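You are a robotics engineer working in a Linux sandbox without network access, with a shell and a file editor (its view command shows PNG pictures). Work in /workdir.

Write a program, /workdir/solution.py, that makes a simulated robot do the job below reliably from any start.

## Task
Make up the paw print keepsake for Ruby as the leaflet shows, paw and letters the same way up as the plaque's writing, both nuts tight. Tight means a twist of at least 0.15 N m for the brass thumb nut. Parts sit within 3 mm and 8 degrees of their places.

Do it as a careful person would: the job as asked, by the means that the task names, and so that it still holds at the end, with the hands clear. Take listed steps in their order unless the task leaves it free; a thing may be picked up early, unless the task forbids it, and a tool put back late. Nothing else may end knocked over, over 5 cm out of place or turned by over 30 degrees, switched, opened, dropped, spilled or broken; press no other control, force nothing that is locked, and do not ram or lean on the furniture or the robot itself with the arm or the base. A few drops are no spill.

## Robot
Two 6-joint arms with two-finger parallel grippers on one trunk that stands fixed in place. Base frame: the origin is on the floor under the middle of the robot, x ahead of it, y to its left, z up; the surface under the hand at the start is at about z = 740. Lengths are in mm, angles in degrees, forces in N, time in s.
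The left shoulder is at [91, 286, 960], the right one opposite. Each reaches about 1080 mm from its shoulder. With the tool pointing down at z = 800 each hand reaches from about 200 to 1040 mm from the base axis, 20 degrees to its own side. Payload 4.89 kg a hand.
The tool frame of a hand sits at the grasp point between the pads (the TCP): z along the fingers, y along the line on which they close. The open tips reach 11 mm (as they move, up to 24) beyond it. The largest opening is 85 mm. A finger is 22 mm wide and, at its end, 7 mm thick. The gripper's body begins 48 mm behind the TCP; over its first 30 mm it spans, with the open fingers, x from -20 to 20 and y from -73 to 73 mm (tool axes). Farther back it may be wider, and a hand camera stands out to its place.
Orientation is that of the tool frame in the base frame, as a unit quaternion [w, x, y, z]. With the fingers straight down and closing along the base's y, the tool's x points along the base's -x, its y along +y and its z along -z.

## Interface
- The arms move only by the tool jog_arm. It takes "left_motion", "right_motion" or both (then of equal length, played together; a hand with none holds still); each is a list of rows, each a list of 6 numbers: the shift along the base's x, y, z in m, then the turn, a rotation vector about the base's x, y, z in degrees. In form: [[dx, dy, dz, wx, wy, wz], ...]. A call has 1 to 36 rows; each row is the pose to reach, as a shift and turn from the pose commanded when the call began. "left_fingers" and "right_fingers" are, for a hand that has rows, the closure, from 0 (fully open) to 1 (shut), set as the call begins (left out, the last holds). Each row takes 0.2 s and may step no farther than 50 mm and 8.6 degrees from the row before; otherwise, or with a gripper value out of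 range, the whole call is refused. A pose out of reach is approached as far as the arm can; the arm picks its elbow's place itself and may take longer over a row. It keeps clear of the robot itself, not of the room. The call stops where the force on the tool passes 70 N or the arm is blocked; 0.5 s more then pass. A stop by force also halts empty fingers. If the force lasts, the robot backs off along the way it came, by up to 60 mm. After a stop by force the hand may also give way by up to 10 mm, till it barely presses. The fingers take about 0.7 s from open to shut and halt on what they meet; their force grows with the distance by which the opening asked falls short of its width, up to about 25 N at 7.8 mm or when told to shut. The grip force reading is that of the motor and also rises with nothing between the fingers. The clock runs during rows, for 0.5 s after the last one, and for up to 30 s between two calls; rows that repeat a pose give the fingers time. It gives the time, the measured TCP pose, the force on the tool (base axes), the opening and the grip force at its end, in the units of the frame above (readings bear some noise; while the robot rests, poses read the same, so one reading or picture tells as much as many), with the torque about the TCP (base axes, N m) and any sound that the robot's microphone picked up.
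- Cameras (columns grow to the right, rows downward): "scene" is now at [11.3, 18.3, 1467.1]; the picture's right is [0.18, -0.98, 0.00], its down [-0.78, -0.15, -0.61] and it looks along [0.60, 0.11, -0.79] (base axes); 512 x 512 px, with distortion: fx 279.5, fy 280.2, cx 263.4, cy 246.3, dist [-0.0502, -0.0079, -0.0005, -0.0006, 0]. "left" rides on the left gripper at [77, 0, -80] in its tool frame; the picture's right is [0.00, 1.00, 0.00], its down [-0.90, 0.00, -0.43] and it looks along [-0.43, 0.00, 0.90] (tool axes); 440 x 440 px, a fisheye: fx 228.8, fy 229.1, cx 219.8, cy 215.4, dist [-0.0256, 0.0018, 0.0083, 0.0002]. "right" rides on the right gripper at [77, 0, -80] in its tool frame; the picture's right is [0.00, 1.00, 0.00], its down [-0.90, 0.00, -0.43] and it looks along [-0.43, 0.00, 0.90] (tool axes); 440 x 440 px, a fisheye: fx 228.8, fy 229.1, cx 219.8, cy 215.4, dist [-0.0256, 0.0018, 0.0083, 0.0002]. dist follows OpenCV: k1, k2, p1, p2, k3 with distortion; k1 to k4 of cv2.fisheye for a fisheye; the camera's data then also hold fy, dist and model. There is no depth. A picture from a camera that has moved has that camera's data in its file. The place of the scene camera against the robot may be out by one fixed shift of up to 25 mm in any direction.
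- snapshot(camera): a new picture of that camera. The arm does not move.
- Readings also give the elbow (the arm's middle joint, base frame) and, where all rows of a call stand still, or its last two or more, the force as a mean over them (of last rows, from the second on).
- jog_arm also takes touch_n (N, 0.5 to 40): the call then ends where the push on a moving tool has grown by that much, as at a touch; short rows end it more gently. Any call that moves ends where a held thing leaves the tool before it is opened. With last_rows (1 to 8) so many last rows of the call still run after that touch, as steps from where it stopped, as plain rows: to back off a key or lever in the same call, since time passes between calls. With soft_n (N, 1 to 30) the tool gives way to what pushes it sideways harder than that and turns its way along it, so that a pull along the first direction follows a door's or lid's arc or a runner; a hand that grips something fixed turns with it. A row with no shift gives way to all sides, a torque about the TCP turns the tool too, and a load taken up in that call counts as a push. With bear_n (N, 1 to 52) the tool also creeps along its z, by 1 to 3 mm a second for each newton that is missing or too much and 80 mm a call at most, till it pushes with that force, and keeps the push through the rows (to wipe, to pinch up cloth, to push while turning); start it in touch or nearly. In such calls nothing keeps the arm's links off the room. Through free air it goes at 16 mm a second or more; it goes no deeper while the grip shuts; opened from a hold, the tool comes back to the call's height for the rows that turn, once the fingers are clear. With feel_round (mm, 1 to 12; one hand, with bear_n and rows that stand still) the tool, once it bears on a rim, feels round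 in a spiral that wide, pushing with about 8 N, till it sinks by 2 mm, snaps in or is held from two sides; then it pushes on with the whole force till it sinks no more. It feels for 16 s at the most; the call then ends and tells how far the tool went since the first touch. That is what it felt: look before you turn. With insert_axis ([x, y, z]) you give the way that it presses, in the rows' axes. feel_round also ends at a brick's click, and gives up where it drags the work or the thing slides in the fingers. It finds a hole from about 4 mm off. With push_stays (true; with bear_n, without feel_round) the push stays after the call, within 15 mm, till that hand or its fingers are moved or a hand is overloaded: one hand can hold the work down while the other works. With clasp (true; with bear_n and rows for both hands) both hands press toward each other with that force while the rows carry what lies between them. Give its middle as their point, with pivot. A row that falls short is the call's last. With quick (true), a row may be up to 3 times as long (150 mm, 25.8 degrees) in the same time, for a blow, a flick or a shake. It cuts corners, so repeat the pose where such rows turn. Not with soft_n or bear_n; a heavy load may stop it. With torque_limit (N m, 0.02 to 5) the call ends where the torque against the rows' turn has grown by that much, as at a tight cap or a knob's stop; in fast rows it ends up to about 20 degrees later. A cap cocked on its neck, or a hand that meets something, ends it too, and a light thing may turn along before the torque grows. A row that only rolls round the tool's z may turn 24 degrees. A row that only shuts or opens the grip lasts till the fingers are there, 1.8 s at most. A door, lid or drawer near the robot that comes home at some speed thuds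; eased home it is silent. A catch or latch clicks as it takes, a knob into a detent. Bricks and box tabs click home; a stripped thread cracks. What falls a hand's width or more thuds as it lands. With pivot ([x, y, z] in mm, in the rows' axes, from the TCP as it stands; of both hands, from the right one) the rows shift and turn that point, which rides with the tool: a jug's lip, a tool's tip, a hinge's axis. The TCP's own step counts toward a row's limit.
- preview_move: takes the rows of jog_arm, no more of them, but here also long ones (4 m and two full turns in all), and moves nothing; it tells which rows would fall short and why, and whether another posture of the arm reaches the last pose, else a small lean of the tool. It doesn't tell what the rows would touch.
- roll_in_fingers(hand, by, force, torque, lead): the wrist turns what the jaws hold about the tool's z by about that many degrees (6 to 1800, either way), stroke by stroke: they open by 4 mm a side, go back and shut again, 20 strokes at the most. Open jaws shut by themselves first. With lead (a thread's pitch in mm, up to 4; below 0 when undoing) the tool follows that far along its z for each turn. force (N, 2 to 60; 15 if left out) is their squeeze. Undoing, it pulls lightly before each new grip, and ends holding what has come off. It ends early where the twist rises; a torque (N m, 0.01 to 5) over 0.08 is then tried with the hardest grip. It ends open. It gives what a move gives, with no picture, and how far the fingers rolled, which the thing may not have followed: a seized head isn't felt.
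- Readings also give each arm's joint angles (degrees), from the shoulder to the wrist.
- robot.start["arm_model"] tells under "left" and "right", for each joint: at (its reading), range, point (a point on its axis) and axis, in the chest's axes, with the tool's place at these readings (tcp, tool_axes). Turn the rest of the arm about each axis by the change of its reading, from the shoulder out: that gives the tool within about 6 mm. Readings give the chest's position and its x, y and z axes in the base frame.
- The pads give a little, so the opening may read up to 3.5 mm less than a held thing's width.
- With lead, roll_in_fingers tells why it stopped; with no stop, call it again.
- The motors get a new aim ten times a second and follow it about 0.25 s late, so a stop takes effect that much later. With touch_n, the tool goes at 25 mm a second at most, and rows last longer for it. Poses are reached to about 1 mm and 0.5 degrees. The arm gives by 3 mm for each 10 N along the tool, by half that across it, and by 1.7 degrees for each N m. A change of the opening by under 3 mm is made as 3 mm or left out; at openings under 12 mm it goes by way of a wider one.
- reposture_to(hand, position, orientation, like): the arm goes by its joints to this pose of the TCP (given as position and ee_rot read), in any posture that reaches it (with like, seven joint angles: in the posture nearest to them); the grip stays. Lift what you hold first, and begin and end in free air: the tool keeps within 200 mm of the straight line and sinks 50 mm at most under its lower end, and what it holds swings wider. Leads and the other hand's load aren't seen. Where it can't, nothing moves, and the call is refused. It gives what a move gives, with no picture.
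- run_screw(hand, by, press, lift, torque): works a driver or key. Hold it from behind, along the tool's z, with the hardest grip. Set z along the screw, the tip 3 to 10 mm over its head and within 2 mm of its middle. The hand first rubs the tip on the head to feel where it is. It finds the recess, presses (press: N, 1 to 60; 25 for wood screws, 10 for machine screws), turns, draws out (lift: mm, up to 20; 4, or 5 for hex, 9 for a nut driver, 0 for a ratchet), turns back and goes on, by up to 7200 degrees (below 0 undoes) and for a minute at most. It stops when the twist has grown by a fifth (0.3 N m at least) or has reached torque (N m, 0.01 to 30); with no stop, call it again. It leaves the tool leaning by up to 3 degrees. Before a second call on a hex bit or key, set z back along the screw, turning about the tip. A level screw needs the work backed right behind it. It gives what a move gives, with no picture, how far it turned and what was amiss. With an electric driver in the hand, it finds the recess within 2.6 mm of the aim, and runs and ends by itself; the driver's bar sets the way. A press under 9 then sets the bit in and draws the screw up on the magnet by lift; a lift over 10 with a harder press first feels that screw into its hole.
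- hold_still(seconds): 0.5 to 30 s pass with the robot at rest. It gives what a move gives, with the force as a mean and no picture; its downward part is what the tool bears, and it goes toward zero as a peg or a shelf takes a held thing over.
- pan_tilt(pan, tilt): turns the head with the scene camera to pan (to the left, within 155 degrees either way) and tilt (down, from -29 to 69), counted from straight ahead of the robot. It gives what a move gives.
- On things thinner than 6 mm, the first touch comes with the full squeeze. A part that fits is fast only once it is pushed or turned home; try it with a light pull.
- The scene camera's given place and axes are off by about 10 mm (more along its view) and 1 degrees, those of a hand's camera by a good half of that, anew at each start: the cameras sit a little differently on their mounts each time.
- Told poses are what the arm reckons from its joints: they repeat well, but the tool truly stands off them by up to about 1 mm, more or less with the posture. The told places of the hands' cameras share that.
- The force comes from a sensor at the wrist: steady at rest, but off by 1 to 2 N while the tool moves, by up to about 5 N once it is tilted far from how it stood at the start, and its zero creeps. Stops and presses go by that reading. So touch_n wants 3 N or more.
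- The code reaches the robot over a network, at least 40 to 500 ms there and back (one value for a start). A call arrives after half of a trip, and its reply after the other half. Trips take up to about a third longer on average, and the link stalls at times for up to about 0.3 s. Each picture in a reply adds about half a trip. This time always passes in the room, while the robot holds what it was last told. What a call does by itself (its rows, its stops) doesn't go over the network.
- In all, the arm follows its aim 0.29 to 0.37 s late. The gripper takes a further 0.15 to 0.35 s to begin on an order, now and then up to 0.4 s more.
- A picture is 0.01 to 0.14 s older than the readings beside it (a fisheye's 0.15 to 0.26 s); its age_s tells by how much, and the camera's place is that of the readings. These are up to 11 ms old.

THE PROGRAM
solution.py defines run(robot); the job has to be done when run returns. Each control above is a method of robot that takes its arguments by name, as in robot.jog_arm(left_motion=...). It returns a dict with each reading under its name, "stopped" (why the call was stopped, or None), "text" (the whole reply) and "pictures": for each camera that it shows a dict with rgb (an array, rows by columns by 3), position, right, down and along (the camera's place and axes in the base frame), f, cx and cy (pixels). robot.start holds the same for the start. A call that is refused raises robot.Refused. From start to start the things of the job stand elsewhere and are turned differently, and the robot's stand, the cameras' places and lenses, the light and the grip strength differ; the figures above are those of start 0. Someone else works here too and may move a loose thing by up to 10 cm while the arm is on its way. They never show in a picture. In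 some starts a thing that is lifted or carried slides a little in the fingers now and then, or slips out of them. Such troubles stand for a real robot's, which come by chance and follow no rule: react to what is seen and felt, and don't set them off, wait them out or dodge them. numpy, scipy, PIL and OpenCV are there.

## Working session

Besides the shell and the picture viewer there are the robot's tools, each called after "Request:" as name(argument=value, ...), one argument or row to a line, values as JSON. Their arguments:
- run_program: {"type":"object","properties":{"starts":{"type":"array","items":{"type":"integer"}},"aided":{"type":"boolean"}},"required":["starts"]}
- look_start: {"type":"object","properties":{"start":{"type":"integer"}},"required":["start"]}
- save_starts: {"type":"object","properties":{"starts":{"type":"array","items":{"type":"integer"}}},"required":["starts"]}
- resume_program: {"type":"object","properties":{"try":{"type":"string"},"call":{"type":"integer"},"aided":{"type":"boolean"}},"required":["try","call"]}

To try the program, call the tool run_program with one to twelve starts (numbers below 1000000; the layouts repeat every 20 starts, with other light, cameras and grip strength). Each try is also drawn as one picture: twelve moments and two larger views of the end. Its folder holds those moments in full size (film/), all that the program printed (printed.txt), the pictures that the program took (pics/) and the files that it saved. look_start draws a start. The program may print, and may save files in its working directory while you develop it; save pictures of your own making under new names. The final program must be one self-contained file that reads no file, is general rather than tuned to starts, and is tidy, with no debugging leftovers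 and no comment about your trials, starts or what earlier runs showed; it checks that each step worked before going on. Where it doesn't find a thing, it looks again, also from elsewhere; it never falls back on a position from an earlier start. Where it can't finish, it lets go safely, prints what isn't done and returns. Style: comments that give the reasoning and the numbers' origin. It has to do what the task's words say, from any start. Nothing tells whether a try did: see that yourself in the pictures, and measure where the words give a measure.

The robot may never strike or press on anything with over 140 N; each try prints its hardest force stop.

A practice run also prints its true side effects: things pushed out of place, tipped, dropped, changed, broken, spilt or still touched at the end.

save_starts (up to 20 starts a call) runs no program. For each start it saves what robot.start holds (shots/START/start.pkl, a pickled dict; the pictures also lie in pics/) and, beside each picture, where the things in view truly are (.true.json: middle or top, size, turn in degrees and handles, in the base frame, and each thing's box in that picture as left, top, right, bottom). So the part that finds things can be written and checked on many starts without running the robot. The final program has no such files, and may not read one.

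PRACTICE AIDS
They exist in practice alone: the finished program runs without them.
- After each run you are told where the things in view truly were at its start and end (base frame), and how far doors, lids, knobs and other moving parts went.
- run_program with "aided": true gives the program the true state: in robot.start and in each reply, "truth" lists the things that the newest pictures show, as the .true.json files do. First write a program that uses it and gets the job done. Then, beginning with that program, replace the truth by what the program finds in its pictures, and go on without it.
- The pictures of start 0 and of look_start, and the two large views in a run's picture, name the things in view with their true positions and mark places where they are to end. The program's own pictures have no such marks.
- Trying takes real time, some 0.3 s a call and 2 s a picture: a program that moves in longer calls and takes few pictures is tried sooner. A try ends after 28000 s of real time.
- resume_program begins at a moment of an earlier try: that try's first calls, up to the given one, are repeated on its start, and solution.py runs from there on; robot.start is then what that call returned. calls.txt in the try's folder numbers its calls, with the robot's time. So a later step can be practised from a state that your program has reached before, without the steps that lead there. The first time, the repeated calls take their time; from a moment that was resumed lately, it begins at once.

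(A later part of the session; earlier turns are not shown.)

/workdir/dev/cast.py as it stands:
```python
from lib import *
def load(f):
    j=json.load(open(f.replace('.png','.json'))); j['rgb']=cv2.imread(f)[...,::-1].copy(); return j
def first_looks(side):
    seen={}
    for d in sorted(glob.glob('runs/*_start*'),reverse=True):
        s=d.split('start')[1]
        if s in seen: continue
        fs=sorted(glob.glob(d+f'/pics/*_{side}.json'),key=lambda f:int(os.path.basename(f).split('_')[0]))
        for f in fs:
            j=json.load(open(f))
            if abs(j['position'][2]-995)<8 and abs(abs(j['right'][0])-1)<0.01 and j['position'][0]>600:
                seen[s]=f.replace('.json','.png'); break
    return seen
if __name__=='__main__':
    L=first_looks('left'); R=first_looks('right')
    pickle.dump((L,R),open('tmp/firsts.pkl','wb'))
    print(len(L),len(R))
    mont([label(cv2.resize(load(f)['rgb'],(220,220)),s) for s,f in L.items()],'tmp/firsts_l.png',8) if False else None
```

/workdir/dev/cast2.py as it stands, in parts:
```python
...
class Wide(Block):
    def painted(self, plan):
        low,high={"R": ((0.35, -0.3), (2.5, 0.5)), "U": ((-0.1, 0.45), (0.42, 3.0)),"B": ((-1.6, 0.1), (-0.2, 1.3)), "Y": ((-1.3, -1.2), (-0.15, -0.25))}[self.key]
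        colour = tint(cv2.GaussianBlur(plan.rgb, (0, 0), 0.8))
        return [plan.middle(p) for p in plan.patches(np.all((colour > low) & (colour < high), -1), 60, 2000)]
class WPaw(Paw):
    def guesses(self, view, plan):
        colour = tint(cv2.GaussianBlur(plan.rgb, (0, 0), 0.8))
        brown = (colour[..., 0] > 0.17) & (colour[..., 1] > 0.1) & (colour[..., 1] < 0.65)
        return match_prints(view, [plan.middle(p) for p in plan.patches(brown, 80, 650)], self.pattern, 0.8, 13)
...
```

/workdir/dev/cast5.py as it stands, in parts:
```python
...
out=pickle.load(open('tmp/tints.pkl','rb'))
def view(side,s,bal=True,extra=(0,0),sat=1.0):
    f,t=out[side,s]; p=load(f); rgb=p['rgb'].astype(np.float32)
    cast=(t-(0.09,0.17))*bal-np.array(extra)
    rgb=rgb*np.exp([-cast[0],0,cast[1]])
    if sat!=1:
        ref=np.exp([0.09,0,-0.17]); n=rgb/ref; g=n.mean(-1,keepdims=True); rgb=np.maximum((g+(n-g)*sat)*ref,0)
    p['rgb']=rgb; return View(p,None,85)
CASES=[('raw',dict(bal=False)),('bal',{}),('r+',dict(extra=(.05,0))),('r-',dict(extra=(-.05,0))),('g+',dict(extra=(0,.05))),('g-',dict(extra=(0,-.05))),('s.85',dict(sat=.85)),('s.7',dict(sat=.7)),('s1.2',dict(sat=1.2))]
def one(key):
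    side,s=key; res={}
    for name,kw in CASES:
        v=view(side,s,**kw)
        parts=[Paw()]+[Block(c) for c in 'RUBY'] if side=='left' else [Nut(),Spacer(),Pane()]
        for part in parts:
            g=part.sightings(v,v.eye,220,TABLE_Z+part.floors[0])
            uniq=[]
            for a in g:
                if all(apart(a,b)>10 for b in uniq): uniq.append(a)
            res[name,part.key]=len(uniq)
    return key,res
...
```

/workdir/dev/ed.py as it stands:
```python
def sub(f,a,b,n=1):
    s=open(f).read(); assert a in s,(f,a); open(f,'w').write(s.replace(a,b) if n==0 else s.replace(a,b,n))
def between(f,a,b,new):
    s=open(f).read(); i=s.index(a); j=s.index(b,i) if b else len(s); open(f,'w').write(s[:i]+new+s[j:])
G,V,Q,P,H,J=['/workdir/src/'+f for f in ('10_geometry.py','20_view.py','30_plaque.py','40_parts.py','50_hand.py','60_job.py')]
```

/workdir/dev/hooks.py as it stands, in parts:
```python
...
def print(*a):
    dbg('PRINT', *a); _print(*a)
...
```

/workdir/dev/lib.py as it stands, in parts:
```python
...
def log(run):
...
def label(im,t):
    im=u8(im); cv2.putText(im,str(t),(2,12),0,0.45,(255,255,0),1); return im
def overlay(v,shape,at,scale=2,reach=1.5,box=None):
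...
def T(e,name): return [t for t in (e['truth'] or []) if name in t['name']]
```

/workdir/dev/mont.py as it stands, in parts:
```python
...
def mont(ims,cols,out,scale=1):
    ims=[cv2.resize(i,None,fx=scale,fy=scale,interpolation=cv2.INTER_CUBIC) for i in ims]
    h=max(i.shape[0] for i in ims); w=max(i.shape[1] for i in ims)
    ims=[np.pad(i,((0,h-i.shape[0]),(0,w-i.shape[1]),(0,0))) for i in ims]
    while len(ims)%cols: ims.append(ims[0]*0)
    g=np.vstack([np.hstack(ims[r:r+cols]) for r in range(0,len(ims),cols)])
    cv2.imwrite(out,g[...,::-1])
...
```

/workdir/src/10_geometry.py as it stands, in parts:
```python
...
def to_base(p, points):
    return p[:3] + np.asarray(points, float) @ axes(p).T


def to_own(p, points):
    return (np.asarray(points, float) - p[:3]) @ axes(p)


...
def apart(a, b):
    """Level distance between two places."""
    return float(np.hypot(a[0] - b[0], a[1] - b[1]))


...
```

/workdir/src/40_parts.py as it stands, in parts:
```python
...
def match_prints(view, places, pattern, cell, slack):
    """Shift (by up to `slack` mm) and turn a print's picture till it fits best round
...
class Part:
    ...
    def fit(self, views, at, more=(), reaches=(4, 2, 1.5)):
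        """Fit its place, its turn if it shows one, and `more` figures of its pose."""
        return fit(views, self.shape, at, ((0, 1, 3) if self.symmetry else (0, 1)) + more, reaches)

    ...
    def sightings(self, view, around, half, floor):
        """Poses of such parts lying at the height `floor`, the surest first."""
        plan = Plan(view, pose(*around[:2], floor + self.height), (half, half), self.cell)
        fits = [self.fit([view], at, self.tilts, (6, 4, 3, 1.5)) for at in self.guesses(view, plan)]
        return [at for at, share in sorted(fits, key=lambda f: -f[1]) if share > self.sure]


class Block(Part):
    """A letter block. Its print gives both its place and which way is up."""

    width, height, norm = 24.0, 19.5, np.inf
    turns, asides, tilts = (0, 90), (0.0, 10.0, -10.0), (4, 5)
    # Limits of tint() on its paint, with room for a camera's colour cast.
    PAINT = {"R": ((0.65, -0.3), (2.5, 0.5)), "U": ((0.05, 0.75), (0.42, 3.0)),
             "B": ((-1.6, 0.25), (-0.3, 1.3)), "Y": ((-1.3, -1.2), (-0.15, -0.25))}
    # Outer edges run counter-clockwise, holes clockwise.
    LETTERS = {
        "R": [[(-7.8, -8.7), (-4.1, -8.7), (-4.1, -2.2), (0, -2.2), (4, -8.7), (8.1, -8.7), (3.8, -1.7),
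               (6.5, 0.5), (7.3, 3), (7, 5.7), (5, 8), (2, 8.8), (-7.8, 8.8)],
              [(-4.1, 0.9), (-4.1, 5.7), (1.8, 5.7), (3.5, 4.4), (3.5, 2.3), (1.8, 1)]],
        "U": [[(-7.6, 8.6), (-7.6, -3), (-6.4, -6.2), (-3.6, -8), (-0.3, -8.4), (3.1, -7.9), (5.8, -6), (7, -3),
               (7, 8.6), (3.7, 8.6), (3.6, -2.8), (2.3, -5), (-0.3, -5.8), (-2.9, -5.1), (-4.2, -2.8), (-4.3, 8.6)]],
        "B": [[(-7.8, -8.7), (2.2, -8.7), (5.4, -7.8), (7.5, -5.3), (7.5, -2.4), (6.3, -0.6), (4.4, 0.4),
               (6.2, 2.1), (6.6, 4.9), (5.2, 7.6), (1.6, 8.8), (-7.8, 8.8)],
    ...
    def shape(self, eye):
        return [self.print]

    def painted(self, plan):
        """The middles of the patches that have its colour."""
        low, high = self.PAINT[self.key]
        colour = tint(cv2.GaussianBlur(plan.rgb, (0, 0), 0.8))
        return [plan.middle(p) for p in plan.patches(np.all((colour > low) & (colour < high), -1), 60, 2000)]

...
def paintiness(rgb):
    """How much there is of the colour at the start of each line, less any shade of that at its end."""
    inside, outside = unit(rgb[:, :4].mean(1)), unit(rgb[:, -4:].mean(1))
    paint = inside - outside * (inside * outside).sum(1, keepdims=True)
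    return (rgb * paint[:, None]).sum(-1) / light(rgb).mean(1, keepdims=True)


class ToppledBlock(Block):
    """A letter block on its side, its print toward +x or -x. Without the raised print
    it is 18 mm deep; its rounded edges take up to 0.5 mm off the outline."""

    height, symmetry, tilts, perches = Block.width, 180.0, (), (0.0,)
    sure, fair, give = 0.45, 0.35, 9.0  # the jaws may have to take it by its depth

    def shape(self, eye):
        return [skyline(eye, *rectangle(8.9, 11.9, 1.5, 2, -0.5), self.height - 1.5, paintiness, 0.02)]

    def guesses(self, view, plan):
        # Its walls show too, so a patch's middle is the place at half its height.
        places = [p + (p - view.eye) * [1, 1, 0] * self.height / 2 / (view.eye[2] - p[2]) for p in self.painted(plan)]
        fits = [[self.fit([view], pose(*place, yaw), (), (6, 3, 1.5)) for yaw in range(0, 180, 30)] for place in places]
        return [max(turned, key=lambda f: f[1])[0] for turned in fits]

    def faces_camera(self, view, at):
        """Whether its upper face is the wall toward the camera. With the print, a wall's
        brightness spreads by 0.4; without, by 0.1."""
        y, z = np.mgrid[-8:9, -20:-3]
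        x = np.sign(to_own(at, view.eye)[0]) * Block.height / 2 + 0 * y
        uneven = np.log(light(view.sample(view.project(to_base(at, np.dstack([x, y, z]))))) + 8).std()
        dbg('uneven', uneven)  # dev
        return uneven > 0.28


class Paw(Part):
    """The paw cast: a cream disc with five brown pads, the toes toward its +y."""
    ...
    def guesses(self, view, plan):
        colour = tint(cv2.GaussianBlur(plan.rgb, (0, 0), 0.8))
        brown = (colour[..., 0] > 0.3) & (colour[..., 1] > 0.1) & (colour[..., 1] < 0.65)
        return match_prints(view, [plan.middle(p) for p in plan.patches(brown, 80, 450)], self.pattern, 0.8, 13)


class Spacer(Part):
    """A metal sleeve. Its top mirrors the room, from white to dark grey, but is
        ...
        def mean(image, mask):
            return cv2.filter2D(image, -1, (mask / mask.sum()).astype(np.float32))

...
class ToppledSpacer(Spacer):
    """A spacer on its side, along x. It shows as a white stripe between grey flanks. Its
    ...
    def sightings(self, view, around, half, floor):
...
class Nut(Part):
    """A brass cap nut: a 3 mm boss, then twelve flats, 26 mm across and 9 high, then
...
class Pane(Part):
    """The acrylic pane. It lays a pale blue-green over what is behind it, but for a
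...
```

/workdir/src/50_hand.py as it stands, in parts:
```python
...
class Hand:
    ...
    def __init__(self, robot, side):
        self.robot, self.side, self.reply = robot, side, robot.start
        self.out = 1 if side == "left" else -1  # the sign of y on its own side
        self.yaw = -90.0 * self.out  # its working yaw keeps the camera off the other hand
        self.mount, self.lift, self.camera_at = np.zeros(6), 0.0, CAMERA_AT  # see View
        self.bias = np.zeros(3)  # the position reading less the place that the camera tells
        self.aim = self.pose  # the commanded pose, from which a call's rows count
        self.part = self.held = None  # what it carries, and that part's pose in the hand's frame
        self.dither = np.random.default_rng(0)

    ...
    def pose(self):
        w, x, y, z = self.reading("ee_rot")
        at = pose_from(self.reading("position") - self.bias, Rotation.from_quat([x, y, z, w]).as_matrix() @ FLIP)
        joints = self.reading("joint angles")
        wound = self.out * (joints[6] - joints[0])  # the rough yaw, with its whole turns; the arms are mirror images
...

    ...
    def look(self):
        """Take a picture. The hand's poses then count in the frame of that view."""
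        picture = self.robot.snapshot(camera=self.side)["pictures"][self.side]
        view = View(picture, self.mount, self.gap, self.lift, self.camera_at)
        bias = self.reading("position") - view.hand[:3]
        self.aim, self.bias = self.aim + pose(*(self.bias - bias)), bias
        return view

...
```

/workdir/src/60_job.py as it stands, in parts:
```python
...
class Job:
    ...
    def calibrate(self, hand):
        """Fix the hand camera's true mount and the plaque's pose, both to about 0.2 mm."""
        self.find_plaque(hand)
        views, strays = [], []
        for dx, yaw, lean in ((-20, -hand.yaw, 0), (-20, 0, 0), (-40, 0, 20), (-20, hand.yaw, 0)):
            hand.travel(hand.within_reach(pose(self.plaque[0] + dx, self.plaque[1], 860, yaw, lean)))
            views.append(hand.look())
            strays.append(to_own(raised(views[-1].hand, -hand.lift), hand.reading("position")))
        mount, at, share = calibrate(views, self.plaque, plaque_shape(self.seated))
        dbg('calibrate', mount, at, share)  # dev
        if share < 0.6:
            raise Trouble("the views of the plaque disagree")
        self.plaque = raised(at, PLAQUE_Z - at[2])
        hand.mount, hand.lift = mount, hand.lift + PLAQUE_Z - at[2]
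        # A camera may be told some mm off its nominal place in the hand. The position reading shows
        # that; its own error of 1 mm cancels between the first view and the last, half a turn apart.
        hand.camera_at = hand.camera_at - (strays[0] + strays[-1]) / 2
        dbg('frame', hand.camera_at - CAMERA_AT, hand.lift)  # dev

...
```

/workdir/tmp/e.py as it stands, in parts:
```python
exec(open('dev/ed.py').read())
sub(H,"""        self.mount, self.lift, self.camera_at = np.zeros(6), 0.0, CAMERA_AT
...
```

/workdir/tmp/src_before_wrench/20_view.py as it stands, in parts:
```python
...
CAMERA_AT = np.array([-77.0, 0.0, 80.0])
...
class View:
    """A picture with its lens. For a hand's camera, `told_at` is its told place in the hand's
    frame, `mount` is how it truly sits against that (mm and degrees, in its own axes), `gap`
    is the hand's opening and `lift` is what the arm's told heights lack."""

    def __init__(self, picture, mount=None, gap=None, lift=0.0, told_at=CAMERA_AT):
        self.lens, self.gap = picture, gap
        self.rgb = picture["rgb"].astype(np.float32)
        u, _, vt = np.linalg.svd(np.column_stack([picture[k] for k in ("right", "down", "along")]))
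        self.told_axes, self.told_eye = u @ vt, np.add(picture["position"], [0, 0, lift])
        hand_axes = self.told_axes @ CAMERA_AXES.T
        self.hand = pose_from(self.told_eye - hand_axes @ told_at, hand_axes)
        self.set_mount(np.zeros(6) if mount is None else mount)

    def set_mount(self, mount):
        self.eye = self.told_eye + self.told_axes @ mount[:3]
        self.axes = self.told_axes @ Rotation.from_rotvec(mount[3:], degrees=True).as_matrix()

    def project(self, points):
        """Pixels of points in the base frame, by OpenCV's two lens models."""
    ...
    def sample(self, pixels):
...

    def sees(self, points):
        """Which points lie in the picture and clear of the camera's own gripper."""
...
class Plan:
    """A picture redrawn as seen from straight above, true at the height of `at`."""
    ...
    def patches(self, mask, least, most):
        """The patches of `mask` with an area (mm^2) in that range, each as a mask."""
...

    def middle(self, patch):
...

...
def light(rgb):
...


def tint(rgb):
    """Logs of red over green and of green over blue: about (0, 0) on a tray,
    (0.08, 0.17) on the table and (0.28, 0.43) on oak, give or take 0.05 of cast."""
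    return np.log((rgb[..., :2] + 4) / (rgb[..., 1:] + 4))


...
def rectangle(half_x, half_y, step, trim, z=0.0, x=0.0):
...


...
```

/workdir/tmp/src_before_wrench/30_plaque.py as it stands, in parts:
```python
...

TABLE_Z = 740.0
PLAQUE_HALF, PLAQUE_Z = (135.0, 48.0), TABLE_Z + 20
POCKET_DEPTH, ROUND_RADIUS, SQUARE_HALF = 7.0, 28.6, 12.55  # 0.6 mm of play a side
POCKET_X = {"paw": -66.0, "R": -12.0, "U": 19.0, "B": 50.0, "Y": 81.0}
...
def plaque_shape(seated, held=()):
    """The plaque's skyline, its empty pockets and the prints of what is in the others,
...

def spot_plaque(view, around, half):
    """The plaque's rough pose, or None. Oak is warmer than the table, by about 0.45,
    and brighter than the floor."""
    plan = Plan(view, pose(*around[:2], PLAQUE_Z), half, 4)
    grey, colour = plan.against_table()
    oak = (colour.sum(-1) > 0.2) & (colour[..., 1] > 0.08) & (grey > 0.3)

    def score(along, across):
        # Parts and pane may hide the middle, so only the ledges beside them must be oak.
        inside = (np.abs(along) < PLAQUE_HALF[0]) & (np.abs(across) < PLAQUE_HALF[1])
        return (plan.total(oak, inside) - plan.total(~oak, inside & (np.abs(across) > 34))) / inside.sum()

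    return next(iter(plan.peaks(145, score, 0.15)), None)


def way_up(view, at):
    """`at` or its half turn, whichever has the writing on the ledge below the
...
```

View /workdir/tmp/m.png

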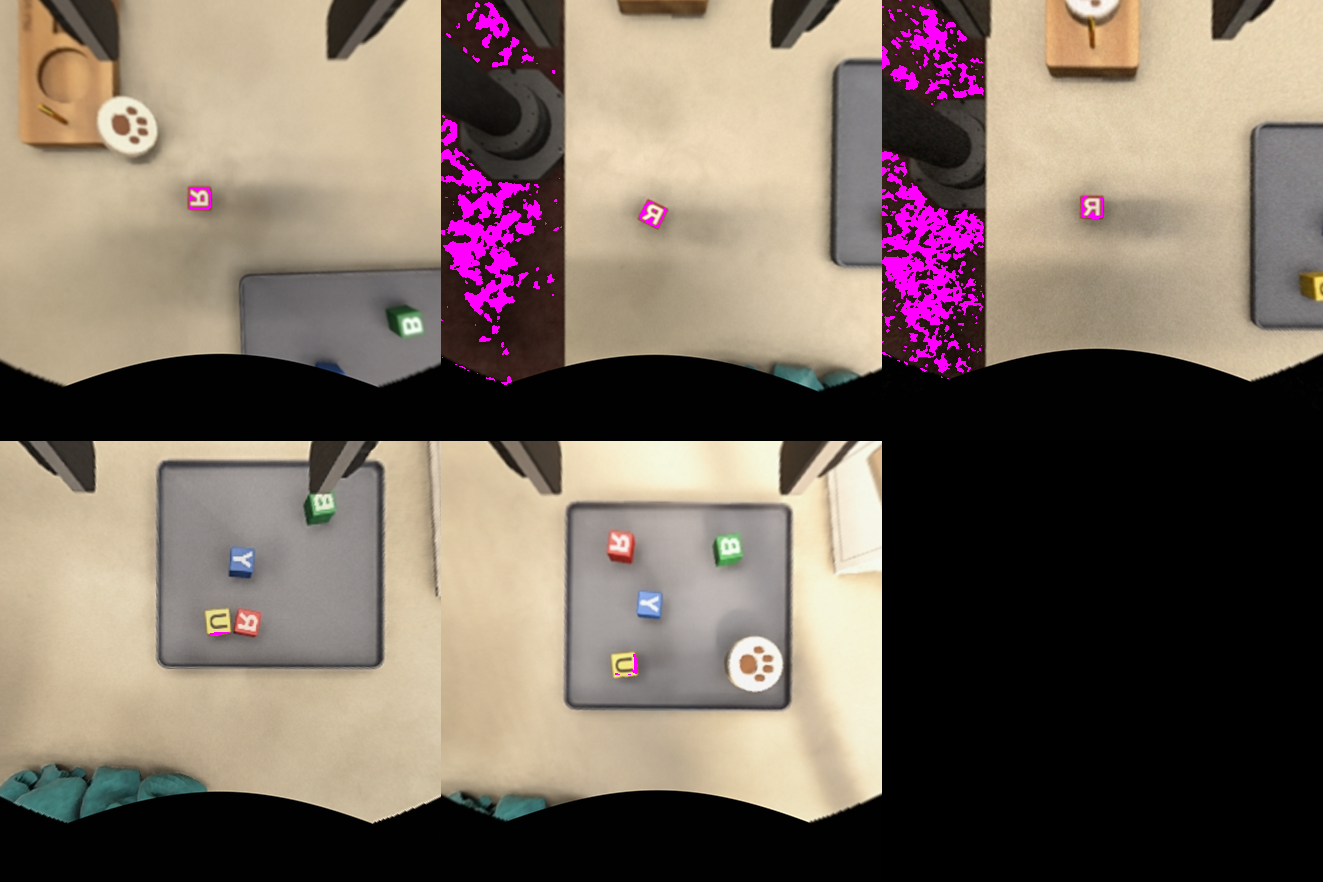

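```bash
cd /workdir; rm -rf tmp/src_v1; cp -r src tmp/src_v1; python3 - <<'E'
exec(open('dev/ed.py').read())
sub(V,'''    frame, `mount` is how it truly sits against that (mm and degrees, in its own axes), `gap`
    is the hand's opening and `lift` is what the arm's told heights lack."""

    def __init__(self, picture, mount=None, gap=None, lift=0.0, told_at=CAMERA_AT):
        self.lens, self.gap = picture, gap
        self.rgb = picture["rgb"].astype(np.float32)
''','''    frame, `mount` is how it truly sits against that (mm and degrees, in its own axes), `gap`
    is the hand's opening, `lift` is what the arm's told heights lack and `cast` is the
    camera's error in tint(), which is taken out."""

    def __init__(self, picture, mount=None, gap=None, lift=0.0, told_at=CAMERA_AT, cast=(0.0, 0.0)):
        self.lens, self.gap = picture, gap
        self.rgb = np.float32(picture["rgb"] * np.exp([-cast[0], 0, cast[1]]))
''')
sub(V,'''    (0.08, 0.17) on the table and (0.28, 0.43) on oak, give or take 0.05 of cast."""''',
      '''    (0.09, 0.17) on the table and (0.28, 0.43) on oak, give or take 0.12 of cast."""''')
sub(Q,'''TABLE_Z = 740.0
''','''TABLE_Z, TABLE_TINT = 740.0, (0.09, 0.17)
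''')
sub(Q,'''def spot_plaque(view''','''def colour_cast(views, at):
    """What is left of a camera's colour cast, by the bare table that shows 20 mm outside the plaque's top."""
    points = to_base(at, rectangle(*np.add(PLAQUE_HALF, 20), 4, 0)[0])
    colours = [view.sample(view.project(points)[None])[0, view.sees(points)] for view in views]
    return np.median(tint(np.concatenate(colours)), 0) - TABLE_TINT


def spot_plaque(view''')
sub(H,'''        self.mount, self.lift, self.camera_at = np.zeros(6), 0.0, CAMERA_AT  # see View''',
      '''        self.mount, self.lift, self.camera_at, self.cast = np.zeros(6), 0.0, CAMERA_AT, np.zeros(2)  # see View''')
sub(H,"self.lift, self.camera_at)","self.lift, self.camera_at, self.cast)")
sub(J,'''"""Fix the hand camera's true mount and the plaque's pose, both to about 0.2 mm."""''',
      '''"""Fix the hand camera's true mount and the plaque's pose, both to about 0.2 mm, and its colours."""''')
sub(J,'''        hand.mount, hand.lift = mount, hand.lift + PLAQUE_Z - at[2]
''','''        hand.mount, hand.lift, hand.cast = mount, hand.lift + PLAQUE_Z - at[2], hand.cast + colour_cast(views, at)
''')
sub(J,"hand.camera_at - CAMERA_AT, hand.lift)  # dev","hand.camera_at - CAMERA_AT, hand.lift, hand.cast)  # dev")
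sub(P,'''    # Limits of tint() on its paint, with room for a camera's colour cast.
    PAINT = {"R": ((0.65, -0.3), (2.5, 0.5)), "U": ((0.05, 0.75), (0.42, 3.0)),
             "B": ((-1.6, 0.25), (-0.3, 1.3)), "Y": ((-1.3, -1.2), (-0.15, -0.25))}
''','''    sure = 0.45  # a white print spreads in an over-bright picture
    # Limits of tint() on its paint. Glare makes paint paler, so they reach halfway to oak, pads and tray.
    PAINT = {"R": ((0.58, -0.3), (2.5, 0.5)), "U": ((-0.03, 0.6), (0.42, 3.0)),
             "B": ((-1.6, 0.2), (-0.22, 1.3)), "Y": ((-1.3, -1.2), (-0.1, -0.2))}
''')
sub(P,'''        """The middles of the patches that have its colour."""''','''        """The middles of the patches that have its colour. Gaps as wide as a letter's stroke are closed."""''')
sub(P,'''        return [plan.middle(p) for p in plan.patches(np.all((colour > low) & (colour < high), -1), 60, 2000)]''',
'''        paint = ndimage.binary_closing(np.all((colour > low) & (colour < high), -1), np.ones((7, 7)))
        return [plan.middle(p) for p in plan.patches(paint, 60, 2000)]''')
sub(P,'''        brown = (colour[..., 0] > 0.3) & (colour[..., 1] > 0.1) & (colour[..., 1] < 0.65)
        return match_prints(view, [plan.middle(p) for p in plan.patches(brown, 80, 450)], self.pattern, 0.8, 13)''',
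'''        brown = (colour[..., 0] > 0.25) & (colour[..., 1] > 0.1) & (colour[..., 1] < 0.65)  # pads have (0.39, 0.33)
        return match_prints(view, [plan.middle(p) for p in plan.patches(brown, 80, 500)], self.pattern, 0.8, 13)''')
E
cat > dev/reg.py <<'E'
import sys
from cast import *
from multiprocessing import Pool
OLD=sys.argv[1]=='old'
if OLD:
    for f in sorted(glob.glob('/workdir/tmp/src_v1/[345]*.py')): exec(compile(open(f).read(), f, 'exec'))
tints=pickle.load(open('tmp/tints.pkl','rb'))
NAMES=dict(paw='paw cast',R='red letter',U='yellow letter',B='green letter',Y='blue letter',nut='thumb nut',spacer='spacer',pane='pane')
def one(d):
    s=d.split('start')[1]; res=[]
    try: L=log(os.path.basename(d))
    except Exception as e: return res
    for side in sys.argv[2:]:
      if (side,s) not in tints: continue
      cast=(tints[side,s][1]-(0.09,0.17))*(not OLD)
      es=[(i,e) for i,e in enumerate(L) if isinstance(e,dict) and e.get('name')=='find' and e.get('side')==side and e.get('truth') and ('file' in e or 'rgb' in e['pic'])]
      if len(es)<=5: es=es[:1]+es[3:4]
      for i,e in es:
        v=V(e); v.rgb=np.float32(v.rgb*np.exp([-cast[0],0,cast[1]]))
        parts=[Paw()]+[Block(c) for c in 'RUBY']+[ToppledBlock(c) for c in 'RUBY'] if side=='left' else [Nut(),Spacer(),ToppledSpacer(),Pane()]
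        for part in parts:
            kind=type(part).__name__+(part.key if len(part.key)==1 else '')
            cs=[np.array(t['centre']) for t in T(e,NAMES[part.key])]
            g=part.sightings(v,v.eye,220,TABLE_Z+part.floors[0])
            for j,c in enumerate(cs):
                if np.all(np.abs(c[:2]-v.eye[:2])<190) and c[2]<760: res.append((d[5:],i,kind,j,any(apart(a,c)<(25 if part.key=='pane' else 16) for a in g)))
            for a in g:
                if all(apart(a,c)>25 for c in cs): res.append((d[5:],i,kind,'false',tuple(a[:2].round())))
    return res
if __name__=='__main__':
    cv2.setNumThreads(1)
    ds=[os.path.dirname(f) for f in sorted(glob.glob('runs/0[2-4]*/log.pkl'))]
    R=sum(Pool(2).map(one,ds,1),[]); pickle.dump(R,open(f'tmp/reg_{sys.argv[1]}_{sys.argv[2]}.pkl','wb'))
    for k in sorted({r[2] for r in R}):
        print(k,'found',sum(r[4] is True for r in R if r[2]==k),'of',sum(r[3]!='false' for r in R if r[2]==k),'false',sum(r[3]=='false' for r in R if r[2]==k))
E
export OMP_NUM_THREADS=1; time python3 dev/reg.py old left; time python3 dev/reg.py new left
```

```text
BlockB found 356 of 379 false 0
BlockR found 233 of 270 false 0
BlockU found 244 of 297 false 0
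BlockY found 391 of 468 false 0
Paw found 95 of 96 false 0
ToppledBlockB found 33 of 379 false 0
ToppledBlockR found 189 of 270 false 14
ToppledBlockU found 245 of 297 false 2
ToppledBlockY found 373 of 468 false 0
BlockB found 365 of 379 false 0
BlockR found 248 of 270 false 0
BlockU found 265 of 297 false 0
BlockY found 403 of 468 false 0
Paw found 95 of 96 false 0
ToppledBlockB found 31 of 379 false 0
ToppledBlockR found 214 of 270 false 16
ToppledBlockU found 272 of 297 false 18
ToppledBlockY found 366 of 468 false 0
real	3m31.792s
user	6m31.876s
sys	0m26.012s

real	3m19.735s
user	6m9.302s
sys	0m25.258s
```

```bash
cd /workdir; cat > dev/reg2.py <<'E'
from cast import *
R=pickle.load(open('tmp/reg_new_left.pkl','rb'))
F=[r for r in R if r[3]=='false']; ims=[]; cache={}
for run,i,kind,_,xy in F:
    if run not in cache: cache[run]=log(run)
    v=V(cache[run][i]); p=Plan(v,pose(*xy,768),(40,40),0.5); ims.append(label(p.rgb[::-1],f'{run[9:]} {i} {kind[-1]}'))
mont(ims,9,'tmp/m.png',1)
E
python3 dev/reg2.py
```

```text
(no output)
```

View /workdir/tmp/m.png

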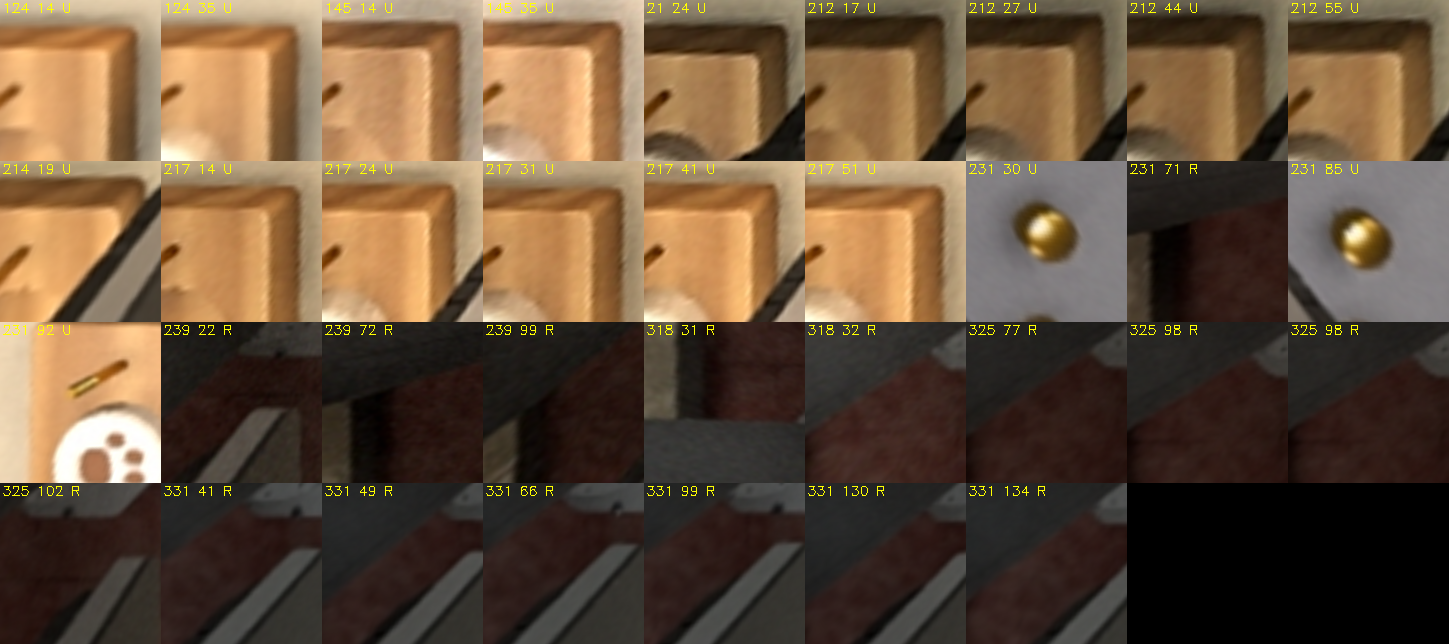

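```bash
cd /workdir; python3 - <<'E'
exec(open('dev/ed.py').read())
sub(P,'''        """The middles of the patches that have its colour. Gaps as wide as a letter's stroke are closed."""
        low, high = self.PAINT[self.key]
        colour = tint(cv2.GaussianBlur(plan.rgb, (0, 0), 0.8))
        paint = ndimage.binary_closing(np.all((colour > low) & (colour < high), -1), np.ones((7, 7)))
        return [plan.middle(p) for p in plan.patches(paint, 60, 2000)]
''','''        """The middles of the patches that have its colour. Gaps as wide as a letter's stroke are closed."""
        low, high = self.PAINT[self.key]
        rgb = cv2.GaussianBlur(plan.rgb, (0, 0), 0.8)
        paint = np.all((tint(rgb) > low) & (tint(rgb) < high), -1)
        paint &= rgb.max(-1) > 0.35 * np.percentile(light(rgb), 85)  # the floor is red too, but dark
        return [plan.middle(p) for p in plan.patches(ndimage.binary_closing(paint, np.ones((7, 7))), 60, 2000)]
''')
sub(P,'''    sure, fair, give = 0.45, 0.35, 9.0  # the jaws may have to take it by its depth
''','''    sure, fair, give = 0.45, 0.35, 9.0  # the jaws may have to take it by its depth
    PAINT = {**Block.PAINT, "U": ((0.05, 0.75), (0.42, 3.0))}  # with no print to check, oak must stay well out
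''')
E
export OMP_NUM_THREADS=1; time python3 dev/reg.py new left; python3 - <<'E'
import pickle
o={r[:4]:r[4] for r in pickle.load(open('/workdir/tmp/reg_old_left.pkl','rb')) if r[3]!='false'}
n={r[:4]:r[4] for r in pickle.load(open('/workdir/tmp/reg_new_left.pkl','rb')) if r[3]!='false'}
print('lost',[k[:3] for k in o if o[k] and not n[k] and 'Toppled' not in k[2]])
print('lost toppled',[k[:3] for k in o if o[k] and not n[k] and 'Toppled' in k[2] and not n[(k[0],k[1],k[2][7:],k[3])]])
print('gained toppled',len([k[:3] for k in o if n[k] and not o[k] and 'Toppled' in k[2] and not n[(k[0],k[1],k[2][7:],k[3])]]))
E
```

```text
BlockB found 365 of 379 false 0
BlockR found 248 of 270 false 0
BlockU found 265 of 297 false 0
BlockY found 403 of 468 false 0
Paw found 95 of 96 false 0
ToppledBlockB found 29 of 379 false 0
ToppledBlockR found 209 of 270 false 0
ToppledBlockU found 260 of 297 false 2
ToppledBlockY found 367 of 468 false 0
lost []
lost toppled [('030_start208', 57, 'ToppledBlockY'), ('038_start333', 53, 'ToppledBlockB')]
gained toppled 1
real	3m50.416s
user	7m9.466s
sys	0m26.603s
```

```bash
cd /workdir; cat > dev/reg3.py <<'E'
from cast import *
tints=pickle.load(open('tmp/tints.pkl','rb'))
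NAMES=dict(B='green letter',Y='blue letter'); ims=[]
for run,i,k in (('030_start208',57,'Y'),('038_start333',53,'B')):
    e=log(run)[i]; v=V(e); t=T(e,NAMES[k])[0]; c=np.array(t['centre'],float); part=ToppledBlock(k)
    cast=tints['left',run.split('start')[1]][1]-(0.09,0.17); v.rgb=(v.rgb*np.exp([-cast[0],0,cast[1]])).astype(np.float32)
    plan=Plan(v,pose(*v.eye[:2],744+part.height),(220,220),1.0)
    print(t, v.eye, part.painted(plan), [(a[:4],part.fit([v],a,(),(6,4,3,1.5))[1]) for a in part.guesses(v,plan)])
    ims.append(label(Plan(v,pose(*c[:2],768),(40,40),0.25).rgb[::-1],run))
mont(ims,2,'tmp/m.png',1)
E
python3 dev/reg3.py; export OMP_NUM_THREADS=1; time python3 dev/reg.py old right; python3 dev/reg.py new right;  python3 - <<'E'
import pickle
o={r[:4]:r[4] for r in pickle.load(open('/workdir/tmp/reg_old_right.pkl','rb')) if r[3]!='false'}
n={r[:4]:r[4] for r in pickle.load(open('/workdir/tmp/reg_new_right.pkl','rb')) if r[3]!='false'}
print('lost',[k for k in o if o[k] and not n[k]])
print('gained',[k for k in o if n[k] and not o[k]])
E
```

```text
{'name': 'blue letter block', 'centre': [872.0, 448.0, 753.0], 'size': [24.0, 24.0, 19.0], 'yaw': -88.0, 'tilt': 0, 'foot_top_z': [744.0, 763.0]} [918.44 346.15 981.69] [array([870.1 , 447.91, 768.  ])] [(array([872.26, 447.53, 768.  ,  63.56]), np.float64(0.3181818181818182))]
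{'name': 'green letter block', 'centre': [668.0, 6.0, 752.0], 'size': [24.0, 24.0, 19.0], 'yaw': -175.0, 'tilt': 90, 'foot_top_z': [740.0, 764.0]} [542.2   -6.24 992.97] [array([662.89,   6.95, 768.  ])] [(array([670.  ,   6.34, 768.  ,  41.  ]), np.float64(0.18181818181818182))]
Still running in the background as job /tmp/bash_jobs.1000/e1f9d1ef4069 (pid 14250).
```

View /workdir/tmp/m.png

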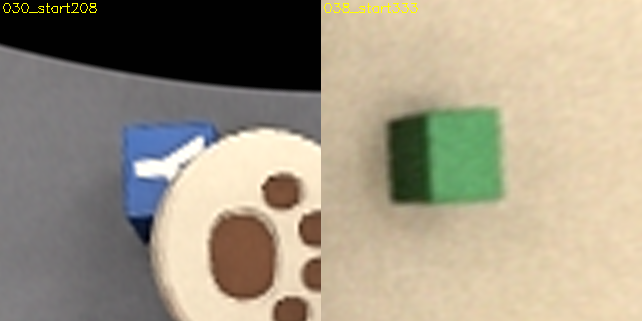

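```bash
cd /workdir; cat > dev/reg4.py <<'E'
from cast import *
tints=pickle.load(open('tmp/tints.pkl','rb'))
ims=[]
run,i,k='038_start333',53,'B'
e=log(run)[i]; part=ToppledBlock(k)
for bal in (0,1):
    v=V(e)
    cast=(tints['left',run.split('start')[1]][1]-(0.09,0.17))*bal; v.rgb=(v.rgb*np.exp([-cast[0],0,cast[1]])).astype(np.float32)
    for yaw in (5,95):
        at,share=part.fit([v],pose(669,6,768,yaw),(),(6,3,1.5)); print(at,share)
        ims.append(overlay(v,part.shape,at,8,1.5,22))
c=v.project(np.array([668,6,764.])).astype(int)
print(v.rgb[c[1],c[0]-14:c[0]+15].round().T)
for ed in part.shape(to_own(at,v.eye)):
    p=to_base(at,ed.points[:1]); q=to_base(at,ed.points[:1]+ed.normals[:1]*np.linspace(-4,4,33)[:,None])
    print(paintiness(v.sample(v.project(q)[None])))
mont(ims,4,'tmp/m.png',1)
E
python3 dev/reg4.py
```

```text
[664.18   6.9  768.     2.59   0.     0.  ] 0.6363636363636364
[661.36   4.4  768.    93.52   0.     0.  ] 0.4772727272727273
[664.17   6.92 768.     2.58   0.     0.  ] 0.6363636363636364
[661.35   4.4  768.    93.5    0.     0.  ] 0.4772727272727273
[[ 38.  42.  41.  39.  36.  50.  85. 103. 106. 105. 106. 103.  99. 100.  99. 100. 100. 101. 104. 121. 162. 206. 216. 217. 219. 218. 219. 222. 227.]
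 [ 53.  57.  61.  62.  65.  90. 135. 161. 170. 169. 173. 173. 168. 165. 167. 168. 167. 168. 165. 164. 180. 201. 200. 197. 199. 201. 202. 203. 209.]
 [ 28.  32.  31.  31.  29.  45.  85. 107. 112. 110. 111. 110. 104. 105. 103. 105. 106. 106. 105. 111. 135. 165. 168. 167. 168. 168. 171. 172. 176.]]
[[ 0.08  0.08  0.08  0.08  0.08  0.08  0.08  0.07  0.07  0.07  0.06  0.06  0.06  0.05  0.05  0.04  0.04  0.04  0.03  0.03  0.02  0.02  0.02  0.02  0.01  0.01  0.01  0.    0.    0.   -0.   -0.
  -0.  ]]
```

View /workdir/tmp/m.png

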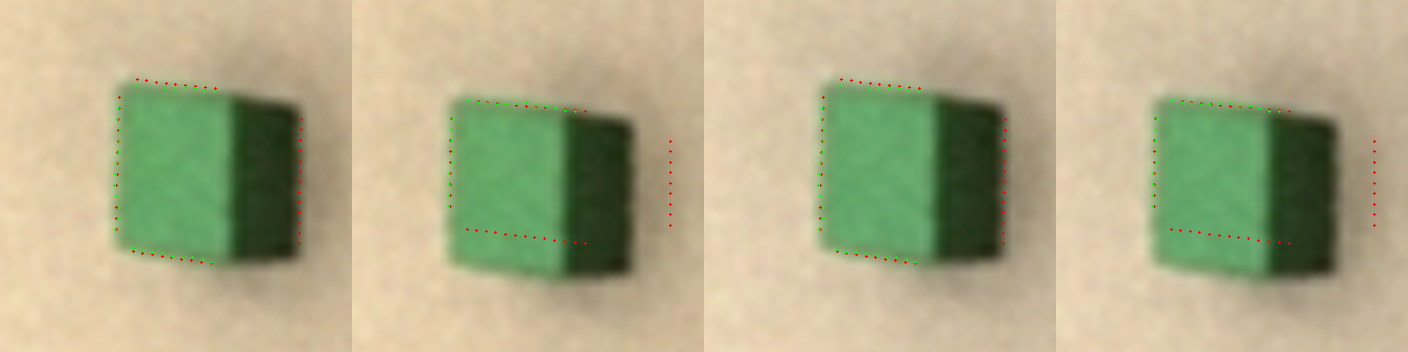

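```bash
cd /workdir; cat /tmp/bash_jobs.1000/e1f9d1ef4069/stdout | tail -14; cat /tmp/bash_jobs.1000/e1f9d1ef4069/rc
```

```text
{'name': 'blue letter block', 'centre': [872.0, 448.0, 753.0], 'size': [24.0, 24.0, 19.0], 'yaw': -88.0, 'tilt': 0, 'foot_top_z': [744.0, 763.0]} [918.44 346.15 981.69] [array([870.1 , 447.91, 768.  ])] [(array([872.26, 447.53, 768.  ,  63.56]), np.float64(0.3181818181818182))]
{'name': 'green letter block', 'centre': [668.0, 6.0, 752.0], 'size': [24.0, 24.0, 19.0], 'yaw': -175.0, 'tilt': 90, 'foot_top_z': [740.0, 764.0]} [542.2   -6.24 992.97] [array([662.89,   6.95, 768.  ])] [(array([670.  ,   6.34, 768.  ,  41.  ]), np.float64(0.18181818181818182))]
cat: /tmp/bash_jobs.1000/e1f9d1ef4069/rc: No such file or directory
```

```bash
cd /workdir; cat /tmp/bash_jobs.1000/e1f9d1ef4069/stdout | tail -n +3; cat /tmp/bash_jobs.1000/e1f9d1ef4069/stderr; ps aux | grep reg.py | head
```

```text
agent    14527  0.0  0.0   4320  2696 ?        S    01:24   0:00 grep reg.py
```

```bash
cd /workdir; kill -- -$(cat /tmp/bash_jobs.1000/e1f9d1ef4069/pid); python3 - <<'E'
exec(open('dev/ed.py').read())
sub(P,'''        paint = np.all((tint(rgb) > low) & (tint(rgb) < high), -1)
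        paint &= rgb.max(-1) > 0.35 * np.percentile(light(rgb), 85)  # the floor is red too, but dark
        return [plan.middle(p) for p in plan.patches(ndimage.binary_closing(paint, np.ones((7, 7))), 60, 2000)]
''','''        paint = ndimage.binary_closing(np.all((tint(rgb) > low) & (tint(rgb) < high), -1), np.ones((7, 7)))
        lit = rgb.max(-1) > 0.35 * np.percentile(light(rgb), 85)  # the floor is red too, but dark
        return [plan.middle(p) for p in plan.patches(paint, 60, 2000) if lit[p].mean() > 0.3]
''')
E
python3 dev/reg3.py | cut -c170-; sed -i "s/^def one(key):/if os.environ.get('FEW'): CASES=[c for c in CASES if c[0] in os.environ['FEW'].split()]\ndef one(key):/" dev/cast5.py; export OMP_NUM_THREADS=1; time FEW="raw bal" timeout 500 python3 dev/cast5.py right
```

```text
[array([870.01, 447.4 , 768.  ])] [(array([873.21, 448.69, 768.  ,  63.54]), np.float64(0.3409090909090909))]
 [array([659.92,   6.81, 768.  ])] [(array([664.35,   7.  , 768.  ,   2.17]), np.float64(0.5909090909090909))]
nut raw 1 302:1
nut bal 1 302:1
spacer raw 15 7317:1 7252:0 7206:0 7184:1 7142:0 7121:1 407:3 352:1 340:1 319:1 308:0 306:0
spacer bal 15 7317:1 7252:0 7206:0 7184:1 7142:0 7121:1 407:3 352:1 340:1 319:1 308:0 306:0
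pane raw 2 352:0 231:0
pane bal 2 352:0 231:0
real	1m1.193s
user	1m57.586s
sys	0m2.389s
```

```bash
cd /workdir; cat > dev/reg5.py <<'E'
from cast5 import *
part=Spacer()
def one(key):
    side,s=key; v=view(side,s); d=os.path.dirname(os.path.dirname(out[key][0])); cal=False
    try:
        L=log(os.path.basename(d)); e=next(e for e in L if e['name']=='find' and e['side']=='right')
        v=V(e); cal=True
    except Exception as x:
        f=out[key][0]; n=int(os.path.basename(f).split('_')[0])
        fs=[g for g in sorted(glob.glob(d+f'/pics/*_{side}.png'),key=lambda f:int(os.path.basename(f).split('_')[0])) if 0<int(os.path.basename(g).split('_')[0])<n][-4:]
        views=[View(load(g),None,85) for g in fs]
        at=spot_plaque(views[1],views[1].eye,(320,320)); at,share=fit([views[1]],plaque_outline,at,(0,1,2,3),(12,6,3,1.5)); at=way_up(views[1],at)
        if at is None: return s,None,[],None
        seated=[(p,pose(POCKET_X[p.key],0,p.rest+p.height)) for p in [Paw()]+[Block(c) for c in 'RUBY']]
        mount,at,share=calibrate(views,pose(*at[:2],PLAQUE_Z,at[3]),plaque_shape(seated)); cal=round(share,2)
        v=View(load(f),mount,85,PLAQUE_Z-at[2])
    plan=Plan(v,pose(*v.eye[:2],760),(220,220),1.0)
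    r=sorted([(round(float(sh),2),tuple(int(x) for x in a[:2])) for a,sh in (part.fit([v],a,(),(6,4,3,1.5)) for a in part.guesses(v,plan))],reverse=True)
    return s,cal,r[:4],u8(Plan(v,pose(*v.eye[:2],760),(150,190),1.0).rgb)
if __name__=='__main__':
    cv2.setNumThreads(1); ims=[]
    for s,cal,r,im in Pool(2).map(one,[k for k in out if k[0]=='right']):
        if len(r)<2 or r[1][0]<0.8 or len(r)>2 and r[2][0]>0.6:
            print(s,cal,r)
            if im is not None: ims.append(label(im,s))
    mont(ims[:15],5,'tmp/m.png',1)
E
export OMP_NUM_THREADS=1; time timeout 550 python3 dev/reg5.py
```

```text
7317 0.87 [(0.69, (814, -154)), (0.64, (814, -94)), (0.33, (952, -124)), (0.33, (888, -125))]
7274 0.86 [(0.95, (801, -190)), (0.66, (800, -131)), (0.31, (875, -161)), (0.28, (939, -158))]
7252 0.84 [(0.86, (798, -200)), (0.75, (801, -140)), (0.25, (874, -175)), (0.2, (939, -181))]
7206 0.86 [(0.86, (847, -194)), (0.67, (842, -134)), (0.34, (919, -162)), (0.3, (983, -155))]
7184 0.85 [(0.78, (812, -169)), (0.59, (811, -110)), (0.28, (885, -142)), (0.2, (950, -140))]
7163 None []
7100 None []
407 True [(1.0, (855, -132)), (0.86, (854, -72)), (0.74, (1093, 34)), (0.27, (928, -104))]
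360 True [(0.84, (792, -27)), (0.75, (792, -87)), (0.27, (866, -61)), (0.25, (931, -60))]
350 True [(1.0, (815, -25)), (1.0, (814, -85)), (0.64, (1086, 38)), (0.31, (920, -237))]
318 True [(0.83, (854, -225)), (0.69, (849, -165)), (0.39, (988, -185)), (0.28, (925, -192))]
308 True [(0.97, (848, -146)), (0.67, (855, -87)), (0.27, (990, -137))]
219 True [(0.91, (797, -182)), (0.64, (791, -123)), (0.31, (920, -319)), (0.3, (868, -149))]
214 True [(1.0, (801, -192)), (0.66, (799, -132)), (0.31, (875, -160)), (0.27, (939, -157))]
212 True [(0.89, (797, -201)), (0.66, (801, -141)), (0.3, (873, -179)), (0.25, (938, -182))]
real	0m9.534s
user	0m17.658s
sys	0m0.654s
```

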